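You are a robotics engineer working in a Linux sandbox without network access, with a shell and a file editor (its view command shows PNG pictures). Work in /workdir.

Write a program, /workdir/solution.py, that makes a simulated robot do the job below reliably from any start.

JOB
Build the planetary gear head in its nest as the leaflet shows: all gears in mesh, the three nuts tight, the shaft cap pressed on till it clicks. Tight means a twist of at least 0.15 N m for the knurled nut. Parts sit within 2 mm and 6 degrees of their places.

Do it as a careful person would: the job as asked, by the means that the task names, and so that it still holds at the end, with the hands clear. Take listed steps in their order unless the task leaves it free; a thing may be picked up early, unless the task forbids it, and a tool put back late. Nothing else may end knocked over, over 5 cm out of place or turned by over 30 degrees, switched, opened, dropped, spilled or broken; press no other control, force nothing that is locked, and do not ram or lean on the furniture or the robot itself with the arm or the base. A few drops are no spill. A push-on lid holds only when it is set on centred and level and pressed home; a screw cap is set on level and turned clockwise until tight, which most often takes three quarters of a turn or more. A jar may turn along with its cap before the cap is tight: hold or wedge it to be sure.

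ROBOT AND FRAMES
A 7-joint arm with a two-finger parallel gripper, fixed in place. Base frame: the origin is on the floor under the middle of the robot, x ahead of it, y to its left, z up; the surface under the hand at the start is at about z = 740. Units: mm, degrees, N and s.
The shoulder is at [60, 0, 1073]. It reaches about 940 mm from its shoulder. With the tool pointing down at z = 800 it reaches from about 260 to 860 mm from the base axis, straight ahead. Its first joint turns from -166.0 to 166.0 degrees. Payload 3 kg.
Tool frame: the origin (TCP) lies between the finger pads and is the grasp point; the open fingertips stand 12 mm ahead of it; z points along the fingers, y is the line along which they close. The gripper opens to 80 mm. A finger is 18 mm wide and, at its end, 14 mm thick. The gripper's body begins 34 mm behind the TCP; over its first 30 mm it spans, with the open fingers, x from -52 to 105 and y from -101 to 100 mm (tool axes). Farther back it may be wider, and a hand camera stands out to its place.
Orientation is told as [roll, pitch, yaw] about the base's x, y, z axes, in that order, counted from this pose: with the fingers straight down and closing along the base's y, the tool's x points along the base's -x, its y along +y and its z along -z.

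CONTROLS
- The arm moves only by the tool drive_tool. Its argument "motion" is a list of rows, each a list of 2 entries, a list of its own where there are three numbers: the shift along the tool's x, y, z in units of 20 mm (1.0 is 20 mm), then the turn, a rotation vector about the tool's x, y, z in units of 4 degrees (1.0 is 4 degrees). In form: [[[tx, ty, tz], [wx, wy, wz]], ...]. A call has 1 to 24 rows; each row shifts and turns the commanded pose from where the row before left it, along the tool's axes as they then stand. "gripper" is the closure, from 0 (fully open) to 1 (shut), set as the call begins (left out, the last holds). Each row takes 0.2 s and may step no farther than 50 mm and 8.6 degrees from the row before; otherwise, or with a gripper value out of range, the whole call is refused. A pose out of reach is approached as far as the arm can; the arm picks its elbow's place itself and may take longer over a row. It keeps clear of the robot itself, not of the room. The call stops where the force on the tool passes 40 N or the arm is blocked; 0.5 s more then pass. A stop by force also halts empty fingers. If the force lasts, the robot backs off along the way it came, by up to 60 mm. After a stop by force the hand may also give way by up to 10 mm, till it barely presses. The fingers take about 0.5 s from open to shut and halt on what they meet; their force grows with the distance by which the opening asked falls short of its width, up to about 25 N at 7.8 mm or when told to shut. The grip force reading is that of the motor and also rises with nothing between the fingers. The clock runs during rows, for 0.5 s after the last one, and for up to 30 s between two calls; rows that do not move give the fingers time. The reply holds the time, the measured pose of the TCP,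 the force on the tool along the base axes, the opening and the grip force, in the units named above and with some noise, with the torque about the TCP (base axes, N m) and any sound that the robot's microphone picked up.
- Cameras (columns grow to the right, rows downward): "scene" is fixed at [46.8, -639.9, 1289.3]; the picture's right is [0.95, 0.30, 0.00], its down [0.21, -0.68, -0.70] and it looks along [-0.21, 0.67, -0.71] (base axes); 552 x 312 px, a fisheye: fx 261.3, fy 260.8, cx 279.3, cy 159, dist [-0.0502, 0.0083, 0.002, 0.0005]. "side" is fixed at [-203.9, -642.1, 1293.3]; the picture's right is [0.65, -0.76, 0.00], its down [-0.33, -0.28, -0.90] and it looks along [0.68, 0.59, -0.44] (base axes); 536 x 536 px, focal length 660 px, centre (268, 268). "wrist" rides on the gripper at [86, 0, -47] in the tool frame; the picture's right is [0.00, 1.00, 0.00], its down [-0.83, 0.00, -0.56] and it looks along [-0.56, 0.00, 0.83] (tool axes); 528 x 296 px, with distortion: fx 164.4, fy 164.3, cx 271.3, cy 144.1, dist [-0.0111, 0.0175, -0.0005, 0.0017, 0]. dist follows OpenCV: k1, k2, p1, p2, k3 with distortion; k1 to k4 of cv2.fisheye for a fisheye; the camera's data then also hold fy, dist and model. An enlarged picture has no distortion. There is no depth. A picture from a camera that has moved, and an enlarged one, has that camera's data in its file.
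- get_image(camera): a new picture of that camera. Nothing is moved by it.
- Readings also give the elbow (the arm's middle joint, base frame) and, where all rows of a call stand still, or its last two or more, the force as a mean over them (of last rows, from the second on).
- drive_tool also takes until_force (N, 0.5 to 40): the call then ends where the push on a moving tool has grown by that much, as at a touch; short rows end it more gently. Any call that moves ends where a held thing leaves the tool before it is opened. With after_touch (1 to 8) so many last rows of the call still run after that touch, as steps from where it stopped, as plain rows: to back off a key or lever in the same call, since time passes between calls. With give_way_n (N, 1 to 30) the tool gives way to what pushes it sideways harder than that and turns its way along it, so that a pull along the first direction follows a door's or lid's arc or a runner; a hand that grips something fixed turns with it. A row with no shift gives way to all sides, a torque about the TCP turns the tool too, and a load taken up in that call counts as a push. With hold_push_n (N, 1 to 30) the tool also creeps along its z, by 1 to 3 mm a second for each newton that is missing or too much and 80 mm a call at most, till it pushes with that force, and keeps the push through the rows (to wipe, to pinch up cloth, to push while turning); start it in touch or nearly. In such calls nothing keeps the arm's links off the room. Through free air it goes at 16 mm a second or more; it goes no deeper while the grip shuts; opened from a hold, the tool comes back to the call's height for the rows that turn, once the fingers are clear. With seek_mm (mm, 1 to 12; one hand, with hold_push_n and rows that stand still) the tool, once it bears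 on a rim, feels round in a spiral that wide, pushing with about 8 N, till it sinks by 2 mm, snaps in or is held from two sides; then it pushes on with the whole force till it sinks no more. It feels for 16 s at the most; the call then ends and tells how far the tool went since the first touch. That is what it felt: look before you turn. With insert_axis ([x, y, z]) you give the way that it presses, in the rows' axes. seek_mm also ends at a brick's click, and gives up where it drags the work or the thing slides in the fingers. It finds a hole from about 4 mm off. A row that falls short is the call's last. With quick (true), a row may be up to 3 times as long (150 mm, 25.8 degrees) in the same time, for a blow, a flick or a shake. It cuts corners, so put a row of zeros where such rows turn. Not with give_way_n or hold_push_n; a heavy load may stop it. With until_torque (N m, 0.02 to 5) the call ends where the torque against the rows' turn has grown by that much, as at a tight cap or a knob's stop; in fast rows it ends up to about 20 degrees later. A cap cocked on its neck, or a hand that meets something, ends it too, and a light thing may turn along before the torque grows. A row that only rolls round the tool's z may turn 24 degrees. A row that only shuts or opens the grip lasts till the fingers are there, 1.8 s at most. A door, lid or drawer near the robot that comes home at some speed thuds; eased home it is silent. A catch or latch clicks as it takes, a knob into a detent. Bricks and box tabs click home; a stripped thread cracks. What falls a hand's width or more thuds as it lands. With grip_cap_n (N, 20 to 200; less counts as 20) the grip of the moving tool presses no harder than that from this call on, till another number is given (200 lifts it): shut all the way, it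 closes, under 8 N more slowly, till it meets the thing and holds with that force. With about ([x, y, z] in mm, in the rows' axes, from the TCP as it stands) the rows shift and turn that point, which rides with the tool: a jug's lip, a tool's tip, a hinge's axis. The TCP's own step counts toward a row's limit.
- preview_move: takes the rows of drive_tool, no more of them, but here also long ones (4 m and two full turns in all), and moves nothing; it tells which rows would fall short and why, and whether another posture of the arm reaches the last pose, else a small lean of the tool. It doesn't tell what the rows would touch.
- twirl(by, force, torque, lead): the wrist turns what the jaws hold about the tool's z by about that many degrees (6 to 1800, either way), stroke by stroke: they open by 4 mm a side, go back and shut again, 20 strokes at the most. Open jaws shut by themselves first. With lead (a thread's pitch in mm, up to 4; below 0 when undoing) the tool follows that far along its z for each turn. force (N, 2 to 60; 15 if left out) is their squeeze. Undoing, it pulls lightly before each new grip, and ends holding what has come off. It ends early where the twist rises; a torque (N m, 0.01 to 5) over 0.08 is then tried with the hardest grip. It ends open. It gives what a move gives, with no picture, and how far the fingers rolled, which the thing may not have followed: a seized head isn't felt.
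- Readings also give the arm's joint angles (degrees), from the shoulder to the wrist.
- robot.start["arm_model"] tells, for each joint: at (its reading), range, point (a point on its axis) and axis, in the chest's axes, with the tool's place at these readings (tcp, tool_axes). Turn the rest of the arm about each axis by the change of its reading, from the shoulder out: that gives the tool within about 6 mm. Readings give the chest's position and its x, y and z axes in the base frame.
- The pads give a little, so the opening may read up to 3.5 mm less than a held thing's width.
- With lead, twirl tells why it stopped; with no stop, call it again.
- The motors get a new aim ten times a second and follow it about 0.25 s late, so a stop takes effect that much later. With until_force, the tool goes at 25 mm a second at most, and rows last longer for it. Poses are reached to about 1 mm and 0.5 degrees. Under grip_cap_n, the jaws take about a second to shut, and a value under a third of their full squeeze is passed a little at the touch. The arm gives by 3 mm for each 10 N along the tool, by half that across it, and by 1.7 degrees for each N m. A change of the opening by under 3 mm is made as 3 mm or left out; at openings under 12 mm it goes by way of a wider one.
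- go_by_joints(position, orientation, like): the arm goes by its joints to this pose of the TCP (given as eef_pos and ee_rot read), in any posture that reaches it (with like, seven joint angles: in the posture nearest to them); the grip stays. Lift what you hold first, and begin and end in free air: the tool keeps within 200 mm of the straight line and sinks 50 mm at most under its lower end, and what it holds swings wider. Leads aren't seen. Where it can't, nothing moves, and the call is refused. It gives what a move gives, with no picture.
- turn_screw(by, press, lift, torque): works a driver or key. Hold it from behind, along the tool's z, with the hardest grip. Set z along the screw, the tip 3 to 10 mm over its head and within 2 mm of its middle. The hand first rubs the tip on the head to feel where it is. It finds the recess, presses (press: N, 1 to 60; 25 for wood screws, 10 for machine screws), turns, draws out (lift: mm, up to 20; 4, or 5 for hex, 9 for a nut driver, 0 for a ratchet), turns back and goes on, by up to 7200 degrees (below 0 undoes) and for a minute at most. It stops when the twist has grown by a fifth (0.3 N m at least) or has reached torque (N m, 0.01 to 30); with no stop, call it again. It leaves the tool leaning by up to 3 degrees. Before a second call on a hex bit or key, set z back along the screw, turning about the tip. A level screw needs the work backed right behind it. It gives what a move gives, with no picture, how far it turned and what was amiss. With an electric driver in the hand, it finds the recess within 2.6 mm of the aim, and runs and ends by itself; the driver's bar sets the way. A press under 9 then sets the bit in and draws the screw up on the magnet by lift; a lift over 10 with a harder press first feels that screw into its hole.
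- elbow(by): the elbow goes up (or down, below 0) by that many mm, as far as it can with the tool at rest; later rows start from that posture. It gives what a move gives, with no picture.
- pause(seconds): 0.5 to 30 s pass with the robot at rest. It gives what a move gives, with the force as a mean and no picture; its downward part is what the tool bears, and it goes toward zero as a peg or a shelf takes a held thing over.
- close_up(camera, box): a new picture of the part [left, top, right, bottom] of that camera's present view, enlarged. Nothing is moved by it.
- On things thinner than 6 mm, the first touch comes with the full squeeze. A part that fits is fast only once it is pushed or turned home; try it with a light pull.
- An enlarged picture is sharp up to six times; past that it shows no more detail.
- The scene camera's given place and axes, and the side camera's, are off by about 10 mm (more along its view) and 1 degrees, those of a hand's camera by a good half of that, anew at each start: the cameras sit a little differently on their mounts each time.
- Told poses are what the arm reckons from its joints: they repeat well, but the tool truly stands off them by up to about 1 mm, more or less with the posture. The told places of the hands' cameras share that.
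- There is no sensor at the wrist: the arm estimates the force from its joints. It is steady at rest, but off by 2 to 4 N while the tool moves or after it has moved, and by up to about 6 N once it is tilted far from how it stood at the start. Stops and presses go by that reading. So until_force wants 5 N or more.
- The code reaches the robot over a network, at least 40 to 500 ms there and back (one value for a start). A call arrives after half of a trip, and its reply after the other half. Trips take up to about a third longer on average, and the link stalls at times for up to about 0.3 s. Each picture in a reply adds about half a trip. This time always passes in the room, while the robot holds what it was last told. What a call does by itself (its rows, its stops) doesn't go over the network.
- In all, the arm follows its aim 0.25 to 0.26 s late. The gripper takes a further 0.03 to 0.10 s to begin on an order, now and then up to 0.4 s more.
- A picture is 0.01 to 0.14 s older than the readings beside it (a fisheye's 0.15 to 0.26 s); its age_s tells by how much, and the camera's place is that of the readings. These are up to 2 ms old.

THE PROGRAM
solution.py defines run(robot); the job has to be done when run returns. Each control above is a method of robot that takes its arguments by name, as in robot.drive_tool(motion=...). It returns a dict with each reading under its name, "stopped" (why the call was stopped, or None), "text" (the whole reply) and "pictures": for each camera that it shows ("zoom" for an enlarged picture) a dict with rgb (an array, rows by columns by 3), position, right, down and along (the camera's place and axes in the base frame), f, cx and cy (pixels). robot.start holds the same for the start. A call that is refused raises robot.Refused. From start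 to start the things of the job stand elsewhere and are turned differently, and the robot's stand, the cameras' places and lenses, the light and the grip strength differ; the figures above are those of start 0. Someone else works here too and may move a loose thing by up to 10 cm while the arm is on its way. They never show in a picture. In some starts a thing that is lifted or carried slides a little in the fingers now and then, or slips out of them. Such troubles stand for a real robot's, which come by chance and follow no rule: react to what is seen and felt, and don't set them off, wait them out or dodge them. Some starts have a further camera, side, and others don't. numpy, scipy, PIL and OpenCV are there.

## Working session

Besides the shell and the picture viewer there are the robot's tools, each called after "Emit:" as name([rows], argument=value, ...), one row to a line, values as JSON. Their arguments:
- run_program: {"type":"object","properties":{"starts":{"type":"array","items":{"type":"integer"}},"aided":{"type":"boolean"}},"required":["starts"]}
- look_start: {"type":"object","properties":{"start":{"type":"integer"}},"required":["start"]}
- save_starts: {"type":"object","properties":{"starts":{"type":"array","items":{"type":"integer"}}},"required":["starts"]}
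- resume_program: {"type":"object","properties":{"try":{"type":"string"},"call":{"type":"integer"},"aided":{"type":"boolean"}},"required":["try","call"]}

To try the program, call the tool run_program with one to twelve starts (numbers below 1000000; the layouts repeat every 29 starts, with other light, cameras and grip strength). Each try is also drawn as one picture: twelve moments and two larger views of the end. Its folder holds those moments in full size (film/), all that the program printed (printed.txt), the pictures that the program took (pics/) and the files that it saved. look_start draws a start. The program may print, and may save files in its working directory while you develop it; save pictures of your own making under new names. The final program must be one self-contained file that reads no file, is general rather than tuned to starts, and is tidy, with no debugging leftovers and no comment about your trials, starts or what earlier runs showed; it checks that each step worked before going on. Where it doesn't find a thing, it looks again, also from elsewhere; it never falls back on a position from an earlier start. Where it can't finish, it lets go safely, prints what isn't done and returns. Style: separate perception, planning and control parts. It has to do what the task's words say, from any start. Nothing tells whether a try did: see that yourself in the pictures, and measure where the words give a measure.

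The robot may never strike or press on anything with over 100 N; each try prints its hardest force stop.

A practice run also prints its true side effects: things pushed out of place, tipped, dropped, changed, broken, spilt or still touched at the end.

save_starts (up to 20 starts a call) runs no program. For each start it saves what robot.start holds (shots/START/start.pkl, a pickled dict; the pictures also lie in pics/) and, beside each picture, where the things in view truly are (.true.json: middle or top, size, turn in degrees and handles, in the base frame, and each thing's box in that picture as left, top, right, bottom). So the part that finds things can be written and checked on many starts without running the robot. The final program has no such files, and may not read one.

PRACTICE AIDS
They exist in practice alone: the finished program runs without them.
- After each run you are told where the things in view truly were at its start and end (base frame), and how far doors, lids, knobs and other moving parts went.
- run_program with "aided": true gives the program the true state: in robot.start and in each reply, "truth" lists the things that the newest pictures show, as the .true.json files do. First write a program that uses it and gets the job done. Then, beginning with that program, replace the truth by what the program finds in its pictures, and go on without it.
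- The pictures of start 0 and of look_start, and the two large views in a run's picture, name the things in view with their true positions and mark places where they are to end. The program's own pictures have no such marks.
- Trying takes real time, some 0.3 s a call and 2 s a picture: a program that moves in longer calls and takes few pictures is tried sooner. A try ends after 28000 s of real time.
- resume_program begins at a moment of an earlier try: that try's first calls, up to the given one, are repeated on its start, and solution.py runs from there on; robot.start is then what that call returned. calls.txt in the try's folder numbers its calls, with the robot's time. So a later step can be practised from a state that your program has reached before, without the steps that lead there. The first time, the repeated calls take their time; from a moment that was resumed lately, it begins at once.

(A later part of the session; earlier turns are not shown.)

```bash
cd /workdir; sed -n 330,600p src/60_job*
```

```text
        sag = np.clip(arm.goal[2, 3] - arm.tool[2, 3], -0.7, 0.7)
        arm.roll(raised(arm.goal, sag - sink), angle, shut=True)
        if not arm.grips(NUT):
            raise Trouble("the nut is not between the fingers")

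    def find_thread(self):
        """Turns the nut backwards on the stud's tip, and then forwards under a light push."""
        self.stroke(self.WRIST_BACK - self.arm.joints[6], 0.5)
        self.stroke(self.STROKE, 1.2)

    def wind_back(self, tips):
        """Turns the open hand back for the next stroke, and sinks till the fingertips are at that height."""
        arm = self.arm
        arm.roll(self.over_stud(self.TIPS_RETURNING), self.WRIST_BACK - arm.joints[6], self.TIPS_RETURNING - tips)

    def run_down(self):
        """Turns the nut until there is only a last bit to go."""
        before = np.inf
        for _ in range(14):
            gap = self.gap()
            if gap < self.LAST_BIT + 0.35:
                return
            if gap > max(4.5, before - 0.3):
                self.find_thread()
                before = np.inf
            else:
                self.wind_back(self.TIPS_TURNING + max(0.0, gap - 4.3))
                self.stroke(min(self.STROKE, 360 * (gap - self.LAST_BIT) / STUD_PITCH), 0.8)
                before = gap
        raise Trouble("the nut does not run down its stud")

    def tighten(self):
        """Turns the nut home. Unless the twist is felt to be enough, a full stroke with the hardest grip follows."""
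        self.wind_back(self.TIPS_TIGHTENING)
        twist = self.arm.tighten()
        if twist < self.TIGHT:
            self.wind_back(self.TIPS_TIGHTENING)
            self.stroke(self.STROKE, 0.0)
        if self.gap() > 1.2:
            raise Trouble("the nut has stopped short of its seat")

    def screw_on(self):
        """Begins with the nut in the fingers on its stud's tip, or with it on the stud and the hand above it."""
        if self.arm.load:
            self.find_thread()
        else:
            self.arm.travel(self.over_stud(STUD_TOP + NUT.height + 6))
            self.arm.open_to(HOLDS[NUT].width + HOLDS[NUT].slack)
            self.arm.settle(self.over_stud(self.TIPS_RETURNING), tolerance=0.6)
        self.run_down()
        self.tighten()


# ======================================================================================
# The job: building the gear head
# ======================================================================================

class Builder:
    """Carries out the steps of the leaflet and checks each of them."""
    ATTEMPTS = 8
    SEEN_WITHIN, FELT_WITHIN = 2.6, 1.4
    LIGHT_PUSH, FIRM_PUSH = 13, 28

    def __init__(self, handler):
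        self.handler, self.scout = handler, handler.scout
        self.arm, self.camera, self.bench = handler.arm, handler.camera, handler.bench
        self.pins = None
        self.stage = []    # the top carrier and the planet gears on it
        self.seat = None   # the seat that the present part has been brought to

    def install(self, step):
        """Builds the step's part in. After a trouble it goes on from wherever the part is then."""
        self.seat, trouble = None, None
        for _ in range(self.ATTEMPTS):
            try:
                if trouble:
                    self.recover(step, trouble)
                if self.seat is None:
                    self.bring(step)
                self.finish(step)
                return
            except Lost:
                raise
            except Trouble as new_trouble:
                trouble = new_trouble
                print(f"Trying again, as {trouble}.")
        raise Trouble(f"the {step.shape.name} did not go in")

    def recover(self, step, trouble):
        """Gets the hand free and finds the part again, on its seat or on the table."""
        arm, place = self.arm, self.arm.tool[:3, 3]
        if arm.load:
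            self.seat = None
            self.handler.set_down()
            return
        if self.seat is not None:
            least = PLAIN_AGREEMENT if isinstance(trouble, Dropped) else LEAST_AGREEMENT
            if level_distance(place, self.seat[:3, 3]) < 110 and self.locate(step)[1] > least:
                return
            self.seat = None
        arm.travel(raised(arm.goal, 10))
        self.scout.survey(lambda: step.shape not in self.scout.missing(), place, Scout.SURVEY_HEIGHTS[:1])

    def seats(self, step):
        return seats_of(step, self.bench.base, self.pins)

    def bring(self, step):
        self.handler.clear_nest()
        self.handler.fetch(step.shape, self.seats(step))
        self.insert(step)

    def insert(self, step):
        """Lowers the load into its seat, as far as it can go while it is held."""
        arm, load, hold = self.arm, self.arm.load, HOLDS[step.shape]
        choice = best_seat(load, self.seats(step), self.bench.obstacles())
        if choice is None:
            raise Trouble(f"the {step.shape.name} is not held so that it can be built in")
        self.seat = seat = choice[1]

        def height():
            return load.at(arm.tool).position[2] - seat[2, 3]

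        for _ in range(2):
            arm.travel(raised(load.tool_for(seat), step.entry + 10))
            self.handler.look_at_load()
            target = load.tool_for(seat)
            lowest = max(step.rest, release_height(target, hold.width + hold.slack, self.bench.obstacles()))
            arm.settle(raised(target, step.entry + 2.5), load.grasp[:3, 3])
            for radius in (0.8, 1.5, 2.3, None):
                arm.feel(height() - lowest + 2, 7.0)
                if height() > lowest + 1.2 and radius:
                    arm.work_in(load.at(arm.goal).position, radius, step.wiggle, 8)
                if height() <= lowest + 1.2:
                    return
            arm.rise(step.entry + 4 - height(), 3.0)
        raise Trouble(f"the {step.shape.name} does not slide into its place")

    def finish(self, step):
        """Gets the part that is on its seat all the way home, lets it go and makes sure that it sits well."""
        if step.shape is NUT:
            NutRunner(self.arm, self.camera, self.bench, self.seat).screw_on()
        if step.push_fit and self.arm.load:
            self.arm.clicked = False
            self.arm.bear_down(self.LIGHT_PUSH, 8)
        if self.arm.load or step.shape is NUT:
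            self.release(step.shape)
        if step.push_fit and not self.press_home(step, self.FIRM_PUSH):
            raise Trouble(f"the {step.shape.name} is not pressed home")
        frame, score, view = self.locate(step)
        if not self.sits_well(frame, score) and step.shape is not NUT:
            self.press_home(step, self.LIGHT_PUSH)
            frame, score, view = self.locate(step)
        if self.sits_well(frame, score):
            self.record(step, upright(self.seat[:3, 3], yaw_of(frame)), view)
            return
        if score > LEAST_AGREEMENT and step.shape is not NUT:
            self.seat = None
            self.handler.take_off(Thing(step.shape, frame), view)
        raise Trouble(f"the {step.shape.name} is not seen in its seat")

    def release(self, shape):
        self.arm.open_to(HOLDS[shape].width + HOLDS[shape].slack)
        self.arm.rise(max(shape.height, 20), 4.0)

    def press_home(self, step, force):
        """Presses on the part with the fingertips, in wider and wider circles. Tells whether it goes home."""
        arm, hold = self.arm, HOLDS[step.shape]
        top = transform(self.seat, (hold.top or step.shape.height) * UP)
        obstacles = Obstacles(self.bench.fixed + [Thing(step.shape, self.seat)], self.bench.blocks)
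        tool = plan_press(top, hold.spread, heading_of(arm.tool), obstacles)
        above = step.entry + 5
        arm.travel(raised(tool, max(above, self.bench.base[2, 3] + STUD_TOP + 5 - top[2])))
        arm.open_to(hold.spread)
        arm.settle(raised(tool, above), tolerance=0.6)
        arm.feel(above + 3)
        arm.bear_down(force, 22)
        for radius in (1.2, 2.0, 2.6, None):
            home = arm.tool[2, 3] - tool[2, 3] < self.FELT_WITHIN and (arm.clicked or step.shape is not CAP)
            if home or not radius:
                break
            arm.work_in(top, radius, step.wiggle, force)
        arm.bear_down(3, 5)
        arm.rise(25, 4.0)
        return home

    def sits_well(self, frame, score):
        error = inverse(self.seat) @ frame
        return score > LEAST_AGREEMENT and abs(error[2, 3]) < self.SEEN_WITHIN and tilt_of(error) < 3

    def locate(self, step):
        """Looks for the part on its seat, from other sides too unless it plainly sits well.
        Gives its pose, how well that agrees with the picture, and the picture."""
        bench, looks = self.bench, []
        part = Thing(step.shape, raised(self.seat, max(0, step.entry - 14)))
        top = max(thing.top for thing in bench.fixed + [part])
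        middle = self.seat[:3, 3] if step.shape is NUT else bench.base[:3, 3]
        for heading in heading_of(self.arm.tool) + np.array([0, 120, -120]):
            tool = tool_pose([*(middle + 25 * direction(heading))[:2], top + 34], heading)
            if reachable(tool) or not looks:
                self.arm.travel(tool)
                looks.append(self.look_at_seat(step))
                if looks[-1][1] > PLAIN_AGREEMENT and self.sits_well(*looks[-1][:2]):
                    break
        return max(looks, key=lambda look: look[1] + 0.15 * self.sits_well(*look[:2]))

    def look_at_seat(self, step):
        self.arm.open_to(FULL_OPENING)
        if step.shape in (STEEL_PLANET, NYLON_PLANET):
            view = self.camera.framing(Thing(PINS, self.pins).hull(14))
            self.seat = self.follow_pins(view, step.place) @ self.seat
        else:
            view = self.camera.framing(Thing(step.shape, self.seat).hull(8))
        blockers = [thing for thing in self.bench.fixed if thing.shape not in (NEST, HOLDER)]
        return *fit_seated(step.shape, self.seat, view, step.entry + 3, blockers), view

    def follow_pins(self, view, planets):
        """Measures how the top carrier stands now, and turns it so on the record. Gives the motion."""
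        blockers = [thing for thing in self.bench.fixed[1:] if thing not in self.stage]
        pins = fit_pins(self.pins, planets, view, blockers)
        turn, self.pins = pins @ inverse(self.pins), pins
        for thing in self.stage:
            thing.frame = turn @ thing.frame
        return turn

    def record(self, step, frame, view):
        bench, thing = self.bench, Thing(step.shape, frame)
        if step.shape in (OUTPUT_CARRIER, STAGE_CARRIER):
            yaw = yaw_of(bench.base) + wrap(yaw_of(inverse(bench.base) @ frame), 120)
            self.stage, self.pins = [], upright(transform(frame, HOLDS[step.shape].top * UP), yaw)
            self.follow_pins(view, 0)
        if step.shape in (OUTPUT_CARRIER, STAGE_CARRIER, STEEL_PLANET, NYLON_PLANET):
            self.stage.append(thing)
        bench.fixed.append(thing)
        bench.wanted.remove(step.shape)


def withdraw(handler):
    """Puts down what the hand still holds, and takes it clear of everything."""
    arm = handler.arm
    with suppress(Trouble):
        if arm.load:
            handler.set_down()
    with suppress(Trouble):
        arm.travel(handler.scout.overview(azimuth_of(arm.tool[:3, 3]), Scout.OVERVIEW_RADIUS))


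def run(robot):
    bench = Bench(wanted=[step.shape for step in STEPS])
    arm = Arm(robot, bench)
    scout = Scout(arm, Camera(robot, arm), bench)
    handler = Handler(scout)
    try:
        scout.find_nest()
        scout.calibrate()
        scout.survey(lambda: not scout.missing(), bench.nest[:3, 3], Scout.SURVEY_HEIGHTS[:2])
        scout.touch_nest()
        builder = Builder(handler)
        for step in STEPS:
            builder.install(step)
        print("The gear head is built.")
    except (Trouble, robot.Refused) as trouble:
        print(f"Stopped: {trouble}. Not built in: {', '.join(shape.name for shape in bench.wanted)}.")
    withdraw(handler)
```

```bash
cd /workdir; cat src/00_head* src/15_bench* src/30_camera*; cat tools/dev.py; cat exp/trace.py; cat tools/sm.sh tools/lg.sh
```

```text
"""Builds the planetary gear head in its nest, in the order of the leaflet.

The file has five parts: geometry, the shapes of the parts, perception, planning and control;
the job at its end ties them together. Units are mm, degrees and N. Poses are 4 x 4 matrices.
"""
import re
from contextlib import suppress
from dataclasses import dataclass, field, replace
from functools import cache, cached_property
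from itertools import product

import cv2
import numpy as np
from scipy import ndimage
from scipy.optimize import least_squares
from scipy.spatial.transform import Rotation


class Trouble(Exception):
    """A step did not work out; the text says what is amiss."""


class Dropped(Trouble):
    """The part has slipped out of the fingers."""


class Lost(Trouble):
    """A thing is nowhere to be seen, so that it is no use to try again."""


# ======================================================================================
# Geometry
# ======================================================================================

TOOL_DOWN = np.diag([-1.0, 1.0, -1.0])
UP = np.array([0.0, 0.0, 1.0])


def rotation(vector):
    """The matrix of a rotation vector in degrees."""
    return cv2.Rodrigues(np.radians(np.asarray(vector, float)))[0]


def rotation_vector(matrix):
    return Rotation.from_matrix(matrix).as_rotvec(degrees=True)


def pose(position=(0, 0, 0), axes=np.eye(3)):
    result = np.eye(4)
    result[:3, :3], result[:3, 3] = axes, position
    return result


def upright(position, yaw=0.0):
    return pose(position, rotation([0, 0, yaw]))


def tool_pose(position, heading, lean=0.0):
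    """The tool with its camera looking along `heading`, the fingers leaning that way by `lean`."""
    return pose(position, rotation([0, 0, heading]) @ rotation([0, -lean, 0]) @ TOOL_DOWN)


def inverse(frame):
    return pose(-frame[:3, :3].T @ frame[:3, 3], frame[:3, :3].T)


def transform(frame, points):
    return np.asarray(points, float) @ frame[:3, :3].T + frame[:3, 3]


def shifted(frame, shift):
    return pose(frame[:3, 3] + shift, frame[:3, :3])


def raised(frame, height):
    return shifted(frame, height * UP)


def bearing_of(vector):
    return float(np.degrees(np.arctan2(vector[1], vector[0])))


def direction(angle):
    """The level unit vectors at these angles from the x axis."""
    angle = np.radians(angle)
    return np.stack([np.cos(angle), np.sin(angle), np.zeros_like(angle)], -1)


def yaw_of(frame):
    return bearing_of(frame[:3, 0])


def heading_of(tool):
    return bearing_of(tool[:3, 1]) - 90


def tilt_of(frame):
    """The angle between a frame's z axis and the upward vertical."""
    return float(np.degrees(np.arccos(np.clip(frame[2, 2], -1, 1))))


def wrap(angle, period=360.0):
    return (angle + period / 2) % period - period / 2


def level_distance(a, b):
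    return float(np.hypot(a[0] - b[0], a[1] - b[1]))


def unit(vectors):
    return vectors / np.maximum(np.linalg.norm(vectors, axis=-1, keepdims=True), 1e-9)



# ======================================================================================
# The bench: what is known to stand where
# ======================================================================================

FAR = 30.0
LEAFLET_LEAN, LEAFLET_HEIGHT, LEAFLET_DEPTH = 25.0, 285.0, 230.0
WALL_BEHIND_NEST, WALL_HEIGHT = 520.0, 520.0
TABLE_FRONT, TABLE_HALF_WIDTH = 205.0, 640.0


class Block:
    """A convex solid that stands on the table, given by its faces: outward normal and offset."""

    def __init__(self, frame, faces):
        faces = np.array(faces, float)
        self.normals = faces[:, :3] @ frame[:3, :3].T
        self.offsets = faces[:, 3] + self.normals @ frame[:3, 3]

    def gap(self, points):
        return float((points @ self.normals.T - self.offsets).max(1).min())

    def headroom(self, points, margin):
        outside = points @ self.normals.T - self.offsets - margin
        roofs = self.normals[:, 2] > 0.1
        over = outside[np.all(outside[:, ~roofs] < 0, 1)]
        return float((over[:, roofs] / self.normals[roofs, 2]).max(1).min(initial=FAR))

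    def hides(self, points, eye, margin):
        rates = (points - eye) @ self.normals.T
        shares = (self.offsets + margin - self.normals @ eye) / np.where(np.abs(rates) < 1e-6, 1e-6, rates)
        enters, leaves = np.where(rates < 0, shares, 0).max(-1), np.where(rates >= 0, shares, 1).min(-1)
        return enters < np.minimum(leaves, 1)


def leaflet_block(foot, half_width):
    """The leaflet on its stand; `foot` is the middle of its front edge, with x pointing back."""
    lean = np.radians(LEAFLET_LEAN)
    return Block(foot, [(-np.cos(lean), 0, np.sin(lean), 0), (0, 0, 1, LEAFLET_HEIGHT), (1, 0, 0, LEAFLET_DEPTH),
                        (0, 1, 0, half_width), (0, -1, 0, half_width)])


def wall_block(nest):
    return Block(nest, [(-1, 0, 0, -WALL_BEHIND_NEST), (0, 0, 1, WALL_HEIGHT)])


def columns_of(things):
    """The things as upright tubes that stand on the table: x, y, top, bore radius, radius."""
    columns = []
    for thing in things:
        slope = np.sin(np.radians(tilt_of(thing.frame)))
        for x, y, bottom, top, bore, radius in thing.shape.solids:
            if slope < 0.1:
                ends = transform(thing.frame, [[x, y, bottom], [x, y, top]])
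                columns.append((*ends[1, :2], ends[:, 2].max() + slope * radius, bore if bore > 10 else -FAR, radius))
                continue
            rim = max(radius - 6, 0) * direction(np.arange(0, 360, 15 if radius > 6 else 360))
            for z in np.linspace(top, bottom, 2 + int((top - bottom) / 6)):
                columns += [(*point[:2], point[2] + slope * min(radius, 6), -FAR, min(radius, 6))
                            for point in transform(thing.frame, np.concatenate([rim, rim / 2]) + [x, y, z])]
    return np.array(columns).reshape(-1, 5)


class Obstacles:
    """Measures how far points are from things and blocks. Nothing can be passed from below."""

    def __init__(self, things, blocks=()):
        self.columns, self.blocks = columns_of(things), blocks

    def offsets(self, points):
        """For the points and the columns near each other: the gaps sideways and upwards."""
        points = points[points[:, 2] < self.columns[:, 2].max(initial=0) + FAR]
        low, high = points[:, :2].min(0, initial=1e4) - FAR, points[:, :2].max(0, initial=-1e4) + FAR
        middles, radii = self.columns[:, :2], self.columns[:, 4:]
        x, y, top, bore, radius = self.columns[np.all((middles + radii > low) & (middles - radii < high), 1)].T
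        out = np.hypot(points[:, :1] - x, points[:, 1:2] - y)
        return np.maximum(out - radius, bore - out), points[:, 2:] - top

    def gap(self, points):
        aside, above = self.offsets(points)
        gaps = np.where((aside > 0) & (above > 0), np.hypot(aside, above), np.maximum(aside, above))
        return min([float(gaps.min(initial=FAR))] + [block.gap(points) - 8 for block in self.blocks])

    def headroom(self, points, margin):
        """How far the points can sink till they meet something that is within the margin sideways."""
        aside, above = self.offsets(points)
        return min([float(above[aside < margin].min(initial=FAR))]
                   + [block.headroom(points, margin + 8) for block in self.blocks])


@dataclass
class Bench:
    table: float = 740.0
    nest: np.ndarray = None
    blocks: list = field(default_factory=list)
    fixed: list = field(default_factory=list)    # the nest, the holder and the parts built in
    loose: list = field(default_factory=list)    # the parts seen lying about
    wanted: list = field(default_factory=list)   # the shapes of all parts not yet built in

    @property
    def base(self):
        """The frame of the gear head, at the foot of its output flange."""
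        return raised(self.nest, NEST_TOP)

    @property
    def loose_top(self):
        """No loose part reaches above this, wherever it has been moved."""
        return self.table + max([shape.height for shape in self.wanted] + [20.0]) + 6

    def spans(self, points):
        """Whether the points lie over the table."""
        local = transform(inverse(self.nest), points)
        return (local[..., 0] > -TABLE_FRONT) & (np.abs(local[..., 1]) < TABLE_HALF_WIDTH)

    def neighbours(self, thing):
        """The other things that are near enough to hide a part of it."""
        return [other for other in self.fixed + self.loose
                if other is not thing and level_distance(other.middle, thing.middle) < 90 + other.shape.radius]

    def obstacles(self, without=None):
        return Obstacles([thing for thing in self.fixed + self.loose if thing is not without], self.blocks)


class Camera:
    """Takes the pictures of the wrist camera."""
    SHARPEST = 6.0

    def __init__(self, robot, arm):
        self.robot, self.arm = robot, arm
        self.mount = np.zeros(6)
        self.model = self.whole()
        self.on_tool = inverse(arm.tool) @ self.model.told

    def view_of(self, picture):
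        return View(picture, self.arm.tool, self.arm.opening, self.mount)

    def whole(self):
        return self.view_of(self.robot.get_image(camera="wrist")["pictures"]["wrist"])

    def part(self, box):
        reply = self.robot.close_up(camera="wrist", box=[float(side) for side in box])
        return self.view_of(reply["pictures"]["zoom"])

    def framing(self, points):
        """An enlarged picture that just holds the points."""
        self.model.told = self.arm.tool @ self.on_tool
        self.model.set_mount(self.mount)
        size = np.array(self.model.rgb.shape[1::-1], float)
        pixels = np.clip(self.model.project(points), 0, size)
        low, high = pixels.min(0), pixels.max(0)
        half = size / 2 * np.clip(((high - low) / size).max(), 1 / self.SHARPEST, 0.9)
        middle = np.clip((low + high) / 2, half, size - half)
        return self.part([*(middle - half), *(middle + half)])
import glob, json, pickle, os, sys, time
src=''.join(open(f).read() for f in sorted(glob.glob('/workdir/src/*.py')))
open('/tmp/_all.py','w').write(src)
exec(compile(src,'/tmp/_all.py','exec'))
np.set_printoptions(precision=2,suppress=True,linewidth=170)
def old_view(e,mount=np.zeros(6)):
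    return View(e[1],pose(e[2],e[3]),e[5] if len(e)>5 else 80,mount)
def overlay(view,items,sc=1.0,blockers=(),crop=None):
    im=cv2.resize(view.rgb,None,fx=sc,fy=sc,interpolation=cv2.INTER_CUBIC)
    for shape,frame in items:
        p,t=outline(shape,frame,view,blockers)
        for q in view.project(transform(frame,p)):
            q=((q+0.5)*sc-0.5).round().astype(int)
            if 0<=q[0]<im.shape[1]-1 and 0<=q[1]<im.shape[0]-1: im[q[1]:q[1]+(2 if sc>1.4 else 1),q[0]:q[0]+(2 if sc>1.4 else 1)]=(255,0,0)
    return im
def label(im,text):
    im=np.ascontiguousarray(im); cv2.putText(im,text,(3,13),0,0.45,(0,0,0),3); cv2.putText(im,text,(3,13),0,0.45,(255,255,0),1); return im
def grid(ims,cols,out='/workdir/view/a.png'):
    H=max(i.shape[0] for i in ims); W=max(i.shape[1] for i in ims)
    o=[cv2.copyMakeBorder(i,0,H-i.shape[0],0,W-i.shape[1],0) for i in ims]
    while len(o)%cols: o.append(np.zeros_like(o[0]))
    cv2.imwrite(out,np.vstack([np.hstack(o[i:i+cols]) for i in range(0,len(o),cols)])[...,::-1])
def describe(f): return '[%.2f %.2f %.2f] yaw %.1f tilt %.1f'%(*f[:3,3],yaw_of(f),tilt_of(f))
def load(run,s):
    state,rec=pickle.load(open('/workdir/runs/%03d_start%d/rec.pkl'%(run,s),'rb'))
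    mount=state['mount'] if state else np.zeros(6)
    return state,[(tag,View(dict(rgb=rgb,**p),tool,op,mount),extra) for tag,rgb,p,tool,op,extra in rec]

SHAPES={s.name:s for s in list(globals().values()) if isinstance(s,Shape)}
class Rec: pass
def records(run,s=None,tags=None):
    d=glob.glob('/workdir/runs/%03d_start%s'%(run,'*' if s is None else s))[0]
    with open(d+'/rec.pkl','rb') as f:
        while True:
            try: tag,shot,views,extra,b=pickle.load(f)
            except EOFError: return
            if tags and tag not in tags: continue
            r=Rec(); r.tag,r.shot,r.extra,r.mat,r.dir=tag,shot,extra,b['mat'],d
            r.views=[View(dict(rgb=cv2.imdecode(np.frombuffer(v[0],np.uint8),1),**v[1]),v[2],v[3],v[4]) for v in views]; r.mount=views[0][4]
            T=lambda L:[Thing(SHAPES[n],f) for n,f in L]
            blocks=[]
            for n,o in b['blocks']:
                k=Block.__new__(Block); k.normals,k.offsets=n,o; blocks.append(k)
            r.bench=Bench(b['table'],b['nest'],blocks,T(b['fixed']),T(b['loose']),[SHAPES[n] for n in b['wanted']])
            yield r
def cropped(view,items,pts,sc=3,blockers=()):
    im=overlay(view,items,sc,blockers); q=view.project(pts)*sc
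    lo=np.maximum(q.min(0),0).astype(int); hi=q.max(0).astype(int)
    return im[lo[1]:hi[1],lo[0]:hi[0]]
import sys as _sys, functools as _ft
_G=globals(); _ctx={}; _rec=[]
def _d(x):
    if isinstance(x,Thing): return x.shape.name+' '+describe(x.frame)
    if isinstance(x,Shape): return x.name
    if isinstance(x,Step): return '%s/%d'%(x.shape.name,x.place)
    if isinstance(x,Grip): return 'grip%s lean %d gap %d'%(tuple(round(float(p),1) for p in x.place),x.lean,x.gap)
    if isinstance(x,np.ndarray) and x.shape==(4,4): return describe(x)
    if isinstance(x,(tuple,list)): return '('+', '.join(_d(y) for y in x[:4])+')' if len(x)<5 else '[%d]'%len(x)
    if isinstance(x,(float,np.floating)): return '%.2f'%x
    if isinstance(x,View): return 'view'
    if callable(x): return 'fn'
    return str(x)[:60]
def _wrap(owner,name,pre=False,post=None):
    fn=owner[name] if isinstance(owner,dict) else getattr(owner,name)
    @_ft.wraps(fn)
    def w(*a,**k):
        args=a if isinstance(owner,dict) else a[1:]
        if pre: log('>',name,*[_d(x) for x in args])
        try: r=fn(*a,**k)
        except Trouble as e:
            if pre: log('!',name,e)
            raise
        if post: post(r,*a)
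        return r
    if isinstance(owner,dict): owner[name]=w
    else: setattr(owner,name,w)
def _pack(v): return (cv2.imencode('.png',v.rgb)[1].tobytes(),dict(position=v.told[:3,3],right=v.told[:3,0],down=v.told[:3,1],along=v.told[:3,2],f=v.focal[0],fy=v.focal[1],cx=v.centre[0]+.5,cy=v.centre[1]+.5,dist=v.lens),v.tool,v.opening,_ctx['camera'].mount.copy())
def _keep(tag,views,*extra):
    b=_ctx['bench']; T=lambda L:[(t.shape.name,t.frame) for t in L]
    with open('rec.pkl','ab') as f: pickle.dump((tag,_shots[0],[_pack(v) for v in views],extra,dict(table=b.table,nest=b.nest,fixed=T(b.fixed),loose=T(b.loose),wanted=[s.name for s in b.wanted],blocks=[(k.normals,k.offsets) for k in b.blocks],mat=_ctx['scout'].mat)),f)
def _rel(f): return describe(inverse(_ctx['bench'].base)@f)
def _p_identify(r,v,mat,b,patch):
    who=_sys._getframe(2).f_code.co_name; log('  identify',who,patch.mean(0)[:2],'->',_d(r))
    if who!='scan' or r is None or _ctx.get('late'): shot('id '+who,v,[(r.shape,r.frame)] if r else [])
    _keep('identify',[v],patch,r and (r.shape.name,r.frame))
def _p_measure(r,t,vs,bl): log('  measure',_d(r[0]),'moved',(r[0][:3,3]-t.position),'score %.2f'%r[1]); shot('measure',vs[-1],[(t.shape,r[0])],bl); _keep('measure',vs,t.shape.name,t.frame)
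def _p_held(r,sh,f,v):
    g0,g1=inverse(v.tool)@f,inverse(v.tool)@r[0]; log('  held',sh.name,g1[:3,3],'change',g1[:3,3]-g0[:3,3],rotation_vector(g1[:3,:3]@g0[:3,:3].T),'score %.2f'%r[1],'phase %.1f'%tooth_phase(v,r[0]) if sh.period==24 else ''); shot('held',v,[(sh,r[0])]); _keep('held',[v],sh.name,f)
def _p_seated(r,sh,seat,v,hi,bl): log('  seated',sh.name,describe(inverse(seat)@r[0]),'score %.2f'%r[1]); shot('seated',v,[(sh,r[0])],bl); _keep('seated',[v],sh.name,seat,hi)
def _p_pins(r,p,n,v,bl): log('  pins',n,_rel(r)); _keep('pins',[v],p,n)
def _p_cal(r,vs,n,m): log('  cal',r[0],describe(r[1]),['%.2f'%agreement(NEST,r[1],[v]) for v in vs],[(inverse(r[1])@refine(NEST,r[1],[v],[1,1,1,0,0,1]))[:3,3].round(1).tolist() for v in vs]); _keep('cal',vs,n)
def _p_refine(r,sh,f,vs,*a):
    if _sys._getframe(2).f_code.co_name=='fit_gripped':
        g0,g1=inverse(vs[0].tool)@f,inverse(vs[0].tool)@r; log('  shut',g1[:3,3],'change',g1[:3,3]-g0[:3,3],rotation_vector(g1[:3,:3]@g0[:3,:3].T),'score %.2f'%agreement(sh,r,vs),'phase %.1f'%tooth_phase(vs[0],r) if sh.period==24 else ''); shot('shut',vs[0],[(sh,r)]); _keep('shut',vs,sh.name,f)
_wrap(_G,'identify',post=_p_identify); _wrap(_G,'measure',post=_p_measure); _wrap(_G,'fit_held',post=_p_held); _wrap(_G,'fit_seated',post=_p_seated); _wrap(_G,'fit_pins',post=_p_pins); _wrap(_G,'calibrate',post=_p_cal); _wrap(_G,'refine',post=_p_refine)
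_wrap(_G,'new_patches',post=lambda r,v,*a:(log('  patches',len(r)),shot('scan',v),_keep('scan',[v])))
_wrap(_G,'find_leaflet',post=lambda r,v,m,n:log('  leaflet',r and (describe(inverse(n)@r[0]),r[1])))
_wrap(_G,'vanished',post=lambda r,*a:r and log('  vanished',_d(r)))
_wrap(Handler,'plan_grip',post=lambda r,s,t,seats:log('  plan',_d(r),'heading %.0f'%heading_of(r[0].tool_for(t))))
for _n in ('pick','set_down'): _wrap(Handler,_n,pre=True)
for _n in ('survey','touch_nest','look_closely'): _wrap(Scout,_n,pre=True)
for _n in ('insert','recover','finish'): _wrap(Builder,_n,pre=True)
_wrap(Handler,'take_off',pre=True); _wrap(Arm,'tighten',post=lambda r,*a:log('  TWIST',r))
_wrap(Builder,'press_home',pre=True,post=lambda r,*a:log('  pressed',r))
def _p_low(r,a,*x):
    if _ctx['bench'].nest is not None: log('     tips %.1f'%(a.tool[2,3]-12-_ctx['bench'].base[2,3]),'load '+_rel(a.load.at(a.tool).frame) if a.load else '')
TORQUE=False; _wrap(Arm,'feel',post=_p_low); _wrap(Arm,'press',post=_p_low)
_inst=Builder.install
def _install(s,step):
    _ctx['late']=True; log('==== STEP',_d(step),'call',s.arm.robot.n,'real %.0f'%(time.time()-_t0))
    if STEPS.index(step)>=STOP_AT: raise Trouble('stop')
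    return _inst(s,step)
Builder.install=_install
_si=Scout.__init__
def _sinit(s,arm,camera,bench): _si(s,arm,camera,bench); _ctx.update(scout=s,camera=camera,bench=bench)
Scout.__init__=_sinit
_print=print
def print(*a): log('PRINT',*a)
STOP_AT=99; _run=run; _t0=time.time()
def run(robot):
    try: _run(Spy(robot))
    except Exception: log(traceback.format_exc())
    log('END real %.0f cpu %.0f'%(time.time()-_t0,time.process_time()))
#!/bin/bash
for d in $(ls -d $(printf "/workdir/runs/%03d_*" $1) | sort -V); do echo "## ${d##*/}: $(grep -c '^==== STEP' $d/out.txt) steps; $(grep '^END' $d/out.txt)"; grep -E '^(PRINT|====|Trace|[A-Za-z]*Error)|passed its limit' $d/out.txt | awk '/^====/{s=$3" "$4" "$5; next} /passed its limit/{match($0,/limit at [0-9]+/); print "   ["s"] "$1" "substr($0,RSTART,RLENGTH); next} {sub(/^PRINT /,""); sub(/; trying again/,""); print "   ["s"] "substr($0,1,110)}' | uniq -c | sed 's/^ *1 //'; done
#!/bin/bash
# lg.sh RUN START 'from regex' nlines [all]
f=$(printf "/workdir/runs/%03d_start%s/out.txt" $1 $2)
if [ -n "$5" ]; then cat $f; else grep -v '^    \.' $f; fi | grep -v -E '^  shot' | sed -E 's/stopped in row ([0-9]+): the force on the tool changed by as much as was asked.*/TOUCH r\1/; s/ J3=-?[0-9] / /; s/ tilt 0.0//; s/\(the readings.*//' | grep -A$(( $4 - 1 )) -m1 -E "$3" | cut -c1-190
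```

```bash
cd /workdir; cat src/27_identify*; sed -n 1,212p src/10_shapes*
```

```text
LEAST_LIKENESS, LEAST_AGREEMENT, PLAIN_AGREEMENT = 0.24, 0.25, 0.55


def resting_pose(shape, tilt, yaw, point):
    """The shape at rest on a level surface, with its middle over the point."""
    axes = rotation([0, 0, yaw]) @ tilted(tilt)
    return pose(point - axes[:, 2] * shape.height / 2 * [1, 1, 0] - shape.lowest(axes) * UP, axes)


def resting_poses(shape, tilt, point):
    """The ways in which the shape rests at that tilt that look different."""
    if 0 < tilt < 180:
        yaws = range(0, 180 if shape.reversible else 360, 15 if shape.radius < 30 else 10)
    else:
        yaws = range(0, shape.period, 8) if shape.keyed else [0]
    return [resting_pose(shape, tilt, yaw, point) for yaw in yaws]


def best_cover(shape, frames, view, evidence):
    """Shifts each pose to where its outline covers the most of the evidence.
    Gives (pixels covered, pose) for each, best first."""
    shrink = min(1.0, 12 / (shape.radius + shape.height / 2) / view.scale_at(frames[0][:3, 3]))
    small = cv2.resize(evidence, None, fx=shrink, fy=shrink, interpolation=cv2.INTER_AREA)
    results = []
    for frame in frames:
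        thing = Thing(shape, frame)
        corner = view.project(thing.middle) * shrink - 24
        stamp = paint(np.zeros((49, 49), np.uint8), thing, lambda points: view.project(points) * shrink - corner)
        sums = cv2.filter2D(small, -1, stamp.astype(np.float32), borderType=cv2.BORDER_CONSTANT)
        pixel = (np.array(np.unravel_index(sums.argmax(), sums.shape)[::-1]) + 0.5) / shrink - 0.5
        results.append((sums.max() / shrink ** 2, shifted(frame, view.ground(pixel, thing.middle[2]) - thing.middle)))
    return sorted(results, key=lambda result: -result[0])


def spins_of(shape, frame):
    """The pose, turned about the shape's own axis to all angles that look different."""
    return [frame @ upright([0, 0, 0], spin) for spin in (range(0, shape.period, 5) if shape.keyed else [0])]


def lies_tilted(frame):
    return 10 < tilt_of(frame) < 170


def fit_resting(shape, guesses, view, reach, blockers=()):
    """The resting pose near one of the guesses that lies best on the view's edges."""
    found = search(shape, guesses, view, shift_grid(reach, min(0.8, reach / 6)), min(0.5, reach / 8), blockers)
    if not found:
        return None
    frame, spin = found[0][1], 3 * shape.keyed
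    if not lies_tilted(frame):
        return refine(shape, frame, [view], [2, 2, 0, 0, 0, spin], blockers=blockers)
    frame = refine(shape, frame, [view], [2, 2, 0, 0, 0, 8], blockers=blockers, reaches=(2, 1.5, 1, 0.7))
    return refine(shape, frame, [view], [1, 1, 1, 2, 2, spin], frame[:3, :3], blockers)


def colour_of(thing, view, mat, strange, hidden, bare):
    """The name of a thing's colour. Shiny parts mirror the mat in their flanks; matt ones do not."""
    within = silhouette(view, [thing]) & ~hidden
    around_it = silhouette(view, [thing], 14.0) & ~silhouette(view, [thing], 4.0) & bare
    if (within & (strange > 0.5)).sum() < 20:
        return None
    tints = view.tints - (np.median(view.tints[around_it], 0) if around_it.any() else mat)
    reds, blues, greens = tints[within & (strange > 0.5)].T
    if np.mean(blues - reds > 0.1) > 0.15:
        return "blue" if np.mean(blues - reds > 0.1) > 0.75 else "partly blue"
    if np.median(blues) < -0.1:
        return "golden"
    if np.median(greens) < -0.3:
        return "black"
    low, high = np.percentile(tints[within][:, 0], [15, 75])
    slant = np.degrees(np.arccos(unit(view.eye - thing.middle)[2]))
    return "matt" if low > (0.55 + 0.0035 * slant) * high else "shiny"


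def hue_mask(shape, view, mat):
    """The pixels whose hue the shape can have."""
    red, blue, _ = np.moveaxis(view.tints - mat, 2, 0)
    golden, bluish = blue < -0.12, blue - red > 0.1
    return {"golden": golden, "blue": bluish, "partly blue": ~golden}.get(shape.colours[0], ~golden & ~bluish)


def likeness(thing, view, own, hidden):
    """How well a thing's edges and outline match the picture, from 0 to 1; `own` holds the pixels that may be its."""
    within = silhouette(view, [thing]) & ~hidden
    labels, _ = ndimage.label(own & silhouette(view, [thing], 12.0))
    blob = own & np.isin(labels, np.unique(labels[within & own]))
    shared = (within & blob).sum()
    overlap = shared / max(shared + (blob & ~within).sum() + 0.35 * (within & ~blob).sum(), 1)
    return agreement(thing.shape, thing.frame, [view]) * overlap * min(1.0, 1.3 * view.shows(thing.hull()).mean())


def on_supports(shape, frames, view, nest):
    """Poses that were taken to rest on the table, slid along the line of sight to each level that is there to
    rest on: the table, the nest's plate or its disc. Gives a list of poses for each."""
    middle = Thing(shape, frames[0]).middle
    levels = [frames]
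    for height in (PLATE_TOP, NEST_TOP):
        shift = (view.eye - middle) * height / (view.eye - middle)[2]
        x, y, _ = transform(inverse(nest), middle + shift)
        if np.hypot(x, y) < NEST_RADIUS if height == NEST_TOP else max(abs(x), abs(y)) < PLATE_HALF + 3:
            levels.append([shifted(frame, shift) for frame in frames])
    return levels


def identify(view, mat, bench, patch):
    """The part that is in view about the patch, a set of points on the table, and not yet known; or None."""
    strange, hidden = unexplained(view, mat, bench, bench.fixed + bench.loose)
    bare = (strange < 0.2) & ~hidden & ~nest_pixels(view, mat, bench.nest)
    near = np.zeros(hidden.shape, np.uint8)
    cv2.fillConvexPoly(near, cv2.convexHull(np.round(view.project(patch)).astype(np.int32)), 1)
    near = cv2.distanceTransform(1 - near, cv2.DIST_L2, 3) < 25 * view.scale_at(patch.mean(0))
    options = []
    for shape in dict.fromkeys(bench.wanted + [HOLDER]):
        own = (strange > 0.5) & hue_mask(shape, view, mat) & ~hidden
        evidence = np.where(own, near, -0.35 * ~hidden).astype(np.float32)
        for tilt in shape.rests:
            covers = best_cover(shape, resting_poses(shape, tilt, patch.mean(0)), view, evidence)
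            frames = [frame for _, frame in covers[:3 if 0 < tilt < 180 else 1]]
            prior = 1 if tilt == 0 else 0.72 if shape.radius < 20 else 0.85
            options.append((covers[0][0], shape, frames, own, prior))
    enough = max(30, 0.35 * max(option[0] for option in options))
    best, best_score = None, LEAST_LIKENESS
    for _, shape, frames, own, prior in [option for option in options if option[0] > enough]:
        for guesses in on_supports(shape, frames, view, bench.nest):
            frame = fit_resting(shape, [spun for guess in guesses for spun in spins_of(shape, guess)], view, 7.0)
            score = 0 if frame is None else prior * likeness(Thing(shape, frame), view, own, hidden)
            if score > best_score and colour_of(Thing(shape, frame), view, mat, strange, hidden, bare) in shape.colours:
                best, best_score = Thing(shape, frame), score
    return best


def tooth_phase(view, frame):
    """By how much a planet gear's nearest tooth is turned from the x axis of that frame."""
    angles = np.arange(0, 360, 0.5)
    points = transform(frame, 10 * direction(angles) + 11.8 * UP)
    light = view.sample(view.tone, view.project(points)[None])[0][:, [0, 2]].sum(1)
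    light -= ndimage.uniform_filter1d(light, len(angles) // PLANET_TEETH, mode="wrap")
    wave = (light * np.exp(1j * np.radians(angles * PLANET_TEETH)))[view.shows(points)].sum()
    return float(np.degrees(np.angle(wave)) / PLANET_TEETH)


def measure(thing, views, blockers):
    """The thing's pose from close views, and how well it agrees with the worst of those that show it."""
    shape, frame = thing.shape, thing.frame
    views = [view for view in views if len(outline(shape, frame, view, blockers)[0]) > 30]
    if not views:
        return frame, 0.0
    frame = search(shape, [frame], views[-1], shift_grid(3, 0.4), 0.3, blockers)[0][1]
    if lies_tilted(frame):
        freedom, axes = [2, 2, 2, 3, 3, 3 * shape.keyed], frame[:3, :3]
    else:
        freedom, axes = [2, 2, 1.5, 0, 0, 2 * shape.keyed], np.eye(3)
    frame = refine(shape, frame, views, freedom, axes, blockers, reaches=(2, 1.2, 0.7, 0.4, 0.3))
    return frame, min(agreement(shape, frame, [view], blockers) for view in views)


def fit_gripped(thing, pinch, view, blockers):
    """The pose of a thing that the fingers have just shut on, at that height of it, and drawn to their middle."""
    pinched = transform(inverse(view.tool) @ thing.frame, pinch * UP)
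    frame = shifted(thing.frame, -pinched[1] * view.tool[:3, 1])
    freedom = [1.5, 1.5, 0, 0, 0, 3 * (thing.shape.keyed or lies_tilted(frame))]
    return refine(thing.shape, frame, [view], freedom, blockers=blockers, reaches=(1.8, 1.2, 0.7, 0.4, 0.3))


def fit_held(shape, frame, view):
    """The pose of a part in the hand, which may have slid down or swung round the pads since it had this one."""
    axes, pads = view.tool[:3, :3], pose(view.tool[:3, 3] + 7 * view.tool[:3, 2], view.tool[:3, :3])
    still = refine(shape, frame, [view], [0.25, 0.5, 0.25, 0.3, 0.5, 1.0 * shape.keyed], axes)
    swings = [pads @ pose(axes=rotation([0, angle, 0])) @ inverse(pads) @ frame for angle in range(-12, 13, 2)]
    slid = search(shape, swings, view, np.arange(-10, 2.1, 0.3)[:, None] * UP, 0.3)[0][1]
    slid = refine(shape, slid, [view], [0.4, 0.5, 1.5, 0.5, 3, 1.5 * shape.keyed], axes)
    scores = [agreement(shape, option, [view]) for option in (still, slid)]
    return (slid, scores[1]) if scores[1] > scores[0] + 0.06 else (still, scores[0])


def fit_pins(pins, planets, view, blockers):
    """The pose of a carrier's pins, which may have turned; the first so many carry planet gears."""
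    shape = PINS
    for x, y, _ in PIN_CIRCLE * direction(120 * np.arange(planets)):
        shape = replace(shape, rims=shape.rims + [(x, y, *rim[2:]) for rim in STEEL_PLANET.rims],
                        solids=shape.solids + [(x, y, *solid[2:]) for solid in STEEL_PLANET.solids])
    guesses = [pins @ upright([0, 0, 0], turn) for turn in np.arange(-24, 24.1, 1.5)]
    frame = search(shape, guesses, view, shift_grid(0.6, 0.6), 0.4, blockers)[0][1]
    frame = refine(shape, shifted(frame, pins[:3, 3] - frame[:3, 3]), [view], [0.2, 0.2, 0.3, 0, 0, 2], blockers=blockers)
    return upright([*frame[:2, 3], pins[2, 3]], yaw_of(frame))


def fit_seated(shape, seat, view, highest, blockers):
    """The pose of a part that is on its seat or stuck up to so far above it."""
    turns = range(-20, 21, 2) if shape in (OUTPUT_CARRIER, STAGE_CARRIER) else [0]
    guesses = [seat @ upright([0, 0, 0], turn) for turn in turns]
    fits = []
    for heights in (np.arange(-1.5, 1.6, 0.3), np.arange(2, highest, 0.3)):
        for _, frame in search(shape, guesses, view, heights[:, None] * UP, 0.3, blockers)[:1]:
            frame = refine(shape, frame, [view], [0.4, 0.4, 1.5, 1, 1, 2 * shape.keyed], blockers=blockers)
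            fits.append((agreement(shape, frame, [view], blockers), frame))
    score, frame = max(fits, key=lambda fit: fit[0], default=(0.0, seat))
    return frame, score

# ======================================================================================
# The shapes of the parts (each in its own frame: z along its axis, zero at its foot)
# ======================================================================================

STUD_CIRCLE, STUD_TOP, STUD_PITCH = 44.5, 72.5, 1.0
UPPER_HUB_TOP = 76.0
PIN_CIRCLE = 20.25
NEST_TOP, NEST_RADIUS = 34.0, 56.0
PLATE_TOP, PLATE_HALF = 6.0, 67.0
PLANET_TEETH, SUN_TEETH, RING_TEETH = 15, 12, 42
PALE = ("matt", "shiny")


@dataclass(eq=False)
class Shape:
    name: str
    colours: tuple
    rims: list                                  # circular edges: x, y, z, radius
    solids: list                                # tubes: x, y, bottom, top, bore radius, radius
    shafts: list = field(default_factory=list)  # cylinders seen in outline: x, y, bottom, top, radius
    period: int = 0                             # it looks the same after this turn; 0 if round
    rests: tuple = (0,)                         # the tilts at which it comes to rest on a table
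    reversible: bool = False                    # either of its faces may be the upper one

    @property
    def keyed(self):
        """Whether its outline tells how it is turned."""
        return self.period >= 120

    @property
    def radius(self):
        return max(np.hypot(s[0], s[1]) + s[5] for s in self.solids)

    @property
    def height(self):
        return max(s[3] for s in self.solids)

    def lowest(self, axes):
        """The height of the lowest point over the shape's origin, when it is turned so."""
        return min(axes[2] @ (x, y, z) - radius * np.hypot(*axes[2, :2])
                   for x, y, bottom, top, _, radius in self.solids for z in (bottom, top))

    @cached_property
    def weight_heights(self):
        """For each whole degree of tilt, how high its centre of mass is when it touches a table."""
        volumes = [(radius ** 2 - bore ** 2) * (top - bottom) for _, _, bottom, top, bore, radius in self.solids]
        centre = np.average([(solid[2] + solid[3]) / 2 for solid in self.solids], weights=volumes)
        return [centre * np.cos(np.radians(tilt)) - self.lowest(tilted(tilt)) for tilt in range(181)]

    def falls_to(self, tilt):
        """The rest that it finds when it is let go on a table at that tilt."""
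        tilt, heights = int(np.clip(round(tilt), 0, 180)), self.weight_heights
        while (lower := min((tilt, max(tilt - 1, 0), min(tilt + 1, 180)), key=heights.__getitem__)) != tilt:
            tilt = lower
        return min(self.rests, key=lambda rest: abs(rest - tilt))


def tilted(tilt):
    """The axes of a shape that is tilted towards x; lying, it has one of its three lugs or pins on top."""
    return rotation([0, tilt, 0]) @ rotation([0, 0, 180 if 0 < tilt < 180 else 0])


def both_faces(height, *rims):
    """Rims of the upper face, given by depth and radius, and their like on the lower face."""
    return [(z, radius) for depth, radius in rims for z in (height - depth, depth)]


def centred(*rows):
    return [(0.0, 0.0, *row) for row in rows]


def around(circle, *rows, count=3, phase=0.0):
    """The rows repeated at even steps round a circle."""
    places = circle * direction(phase + np.arange(count) * 360 / count)
    return [(x, y, *row) for x, y, _ in places for row in rows]


def nest_shape():
    pins = [dict(phase=side * 13.8) for side in (-1, 1)]
    return Shape(
        "nest", ("blue",),
        rims=(around(83.44, (6.9, 4.0), count=4, phase=45) + centred((33.0, 56.0), (32.6, 6.3))
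              + [rim for pin in pins for rim in around(45.77, (39.4, 3.0), **pin)]),
        solids=(centred((PLATE_TOP, NEST_TOP, 6.3, NEST_RADIUS), (0, PLATE_TOP, 0, PLATE_HALF))
                + around(60, (0, PLATE_TOP, 0, 26), count=4, phase=45)
                + around(81, (0, PLATE_TOP, 0, 12), count=4, phase=45)
                + [solid for pin in pins for solid in around(45.77, (34, 39.4, 0, 3), **pin)]),
        period=360)


def flange_shape(name, colours, studs):
    lug_rims = [(7.7, 7.5)] + ([(STUD_TOP, 1.5)] if studs else [(8.0, 4.3), (7.0, 3.1)])
    return Shape(
        name, colours,
        rims=(centred((7.7, 38), (0.5, 38), (18, 19.5), (18, 17.2), (17, 16.2), (11, 16.2))
              + around(STUD_CIRCLE, *lug_rims)),
        solids=(centred((0, 8, 7.5, 38), (8, 17.6, 16.2, 20))
                + around(STUD_CIRCLE, (0, 8, 0 if studs else 3.1, 7.5))
                + (around(STUD_CIRCLE, (8, STUD_TOP, 0, 3)) if studs else [])),
        shafts=around(STUD_CIRCLE, (12, 68, 2.9)) if studs else [],
        period=120, rests=(0, 101) if studs else (0, 180))


def ring_shape(name, colours, height):
    return Shape(
        name, colours,
        rims=(centred(*both_faces(height, (0.3, 38), (0, 33.4)))
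              + around(STUD_CIRCLE, *both_faces(height, (0.3, 7.5), (0, 4.3), (1, 3.1)))),
        solids=(centred((0, height, 33.4, 38), (2, height - 2, 31, 34))
                + around(STUD_CIRCLE, (0, height, 3.1, 7.5))),
        shafts=centred((1, height - 1, 38)) + around(STUD_CIRCLE, (1, height - 1, 7.5)),
        period=120, rests=(0, 90), reversible=True)


def carrier_shape(name, colours, plate, foot_radius, shaft, rests):
    return Shape(
        name, colours,
        rims=(centred((plate, 27.4), (plate - 0.6, 28), (plate - 5.2, 28))
              + around(PIN_CIRCLE, (plate + 11.6, 1.8), (plate + 10.4, 3), (plate, 3))),
        solids=(centred((plate - 5.5, plate - 0.6, 0, 28), (plate - 0.6, plate, 0, 27.4), (0, plate - 5, 0, foot_radius))
                + around(PIN_CIRCLE, (plate, plate + 10.4, 0, 3), (plate, plate + 11.6, 0, 1.8))),
        shafts=around(PIN_CIRCLE, (plate + 1, plate + 10, 3)) + (centred((1, plate - 6, 6)) if shaft else []),
        period=120, rests=rests)


def planet_shape(name, colours):
    return Shape(
        name, colours,
        rims=centred(*both_faces(12, (0, 9.35), (0, 3.9), (0.8, 3.05))),
        solids=centred((0.8, 11.2, 3.05, 9.35), (0, 12, 3.9, 9.35), (2, 10, 9, 11.5)),
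        period=360 // PLANET_TEETH, rests=(0, 90), reversible=True)


NEST = nest_shape()
OUTPUT_FLANGE = flange_shape("output flange", PALE, studs=True)
INPUT_FLANGE = flange_shape("input flange", ("blue",), studs=False)
TALL_RING = ring_shape("tall ring gear", ("black",), 31.0)
SHORT_RING = ring_shape("short ring gear", PALE, 19.0)
OUTPUT_CARRIER = carrier_shape("output carrier", PALE, 52.3, 6.0, shaft=True, rests=(0, 65, 180))
STAGE_CARRIER = carrier_shape("stage carrier", ("golden",), 17.6, 10.5, shaft=False, rests=(0, 36))
STEEL_PLANET = planet_shape("steel planet gear", ("shiny",))
NYLON_PLANET = planet_shape("nylon planet gear", ("matt",))
BEARING = Shape("bearing", ("partly blue",),
                rims=centred(*both_faces(9.8, (0.1, 13.05), (0.1, 8.25), (0.6, 16), (0.6, 6))),
                solids=centred((0.6, 9.2, 6, 16), (0, 9.8, 7, 15)),
                shafts=centred((1, 9, 16)),
                rests=(0, 90), reversible=True)
PINION = Shape("input pinion", ("black", *PALE),
               rims=centred((47.2, 4.55), (46, 5.8), (12, 5.8)),
               solids=centred((0, 11, 0, 10.5), (11, 46, 0, 5.8), (46, 47.2, 0, 4.55)),
               shafts=centred((13, 45, 5.8)),
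               rests=(0, 97))
NUT = Shape("knurled nut", ("golden",),
            rims=centred((16, 9.25), (15.8, 3.1), (6.2, 9.6), (0.2, 6.5), (0.2, 3.1)),
            solids=centred((0, 6, 3, 6.5), (6, 15, 3, 10), (15, 16, 3.1, 9.25)),
            shafts=centred((7.5, 14.5, 9.9), (0.5, 5.5, 6.5)),
            rests=(0, 60, 90, 180))
CAP = Shape("shaft cap", ("golden",),
            rims=centred((13.7, 7.26), (12.45, 8.54), (0, 8.54), (0, 6.3)),
            solids=centred((0, 11, 6, 8.54), (11, 12.45, 0, 8.54), (12.45, 13.7, 0, 7.26)),
            shafts=centred((1, 11.5, 8.54)),
            rests=(0, 90, 180))
HOLDER = Shape("holder", PALE,
               rims=centred((52.2, 14.5), (52.2, 7.4), (51.1, 6.3)) + around(25, (6.2, 4), count=2),
               solids=(centred((0, 52.2, 6.3, 14.5)) + around(13, (0, 6, 0, 18.5), count=2)
                       + around(27.3, (0, 6, 0, 7.5), count=2, phase=26) + around(27.3, (0, 6, 0, 7.5), count=2, phase=-26)),
               shafts=centred((8, 51, 14.5)),
               period=180)
PINS = Shape("carrier's pins", PALE,
             rims=around(PIN_CIRCLE, (11.6, 1.8), (10.4, 3), (0, 3)),
             solids=around(PIN_CIRCLE, (0, 10.4, 0, 3), (10.4, 11.6, 0, 1.8)),
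             shafts=around(PIN_CIRCLE, (1, 10, 3)),
             period=120)


@dataclass(eq=False)
class Thing:
    shape: Shape
    frame: np.ndarray

    @property
    def position(self):
        return self.frame[:3, 3]

    @property
    def middle(self):
        return transform(self.frame, self.shape.height / 2 * UP)

    @property
    def floor(self):
        """The height of its lowest point."""
        return self.position[2] + self.shape.lowest(self.frame[:3, :3])

    @property
    def top(self):
        """The height of its highest point."""
        return self.position[2] - self.shape.lowest(-self.frame[:3, :3])

    def reversed(self):
        return Thing(self.shape, self.frame @ pose(self.shape.height * UP, rotation([180, 0, 0])))

    def hull(self, margin=0.0):
        """Points round its foot and its top."""
        ring = (self.shape.radius + margin) * direction(np.arange(0, 360, 30))
        return transform(self.frame, np.concatenate([ring, ring + self.shape.height * UP]))

    def circles(self):
        """For each of its solids, points round the solid's two ends."""
        ring = direction(np.arange(0, 360, 15))
        return [transform(self.frame, [[x, y, z] + radius * ring for z in (bottom, top)])
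                for x, y, bottom, top, _, radius in self.shape.solids]
```

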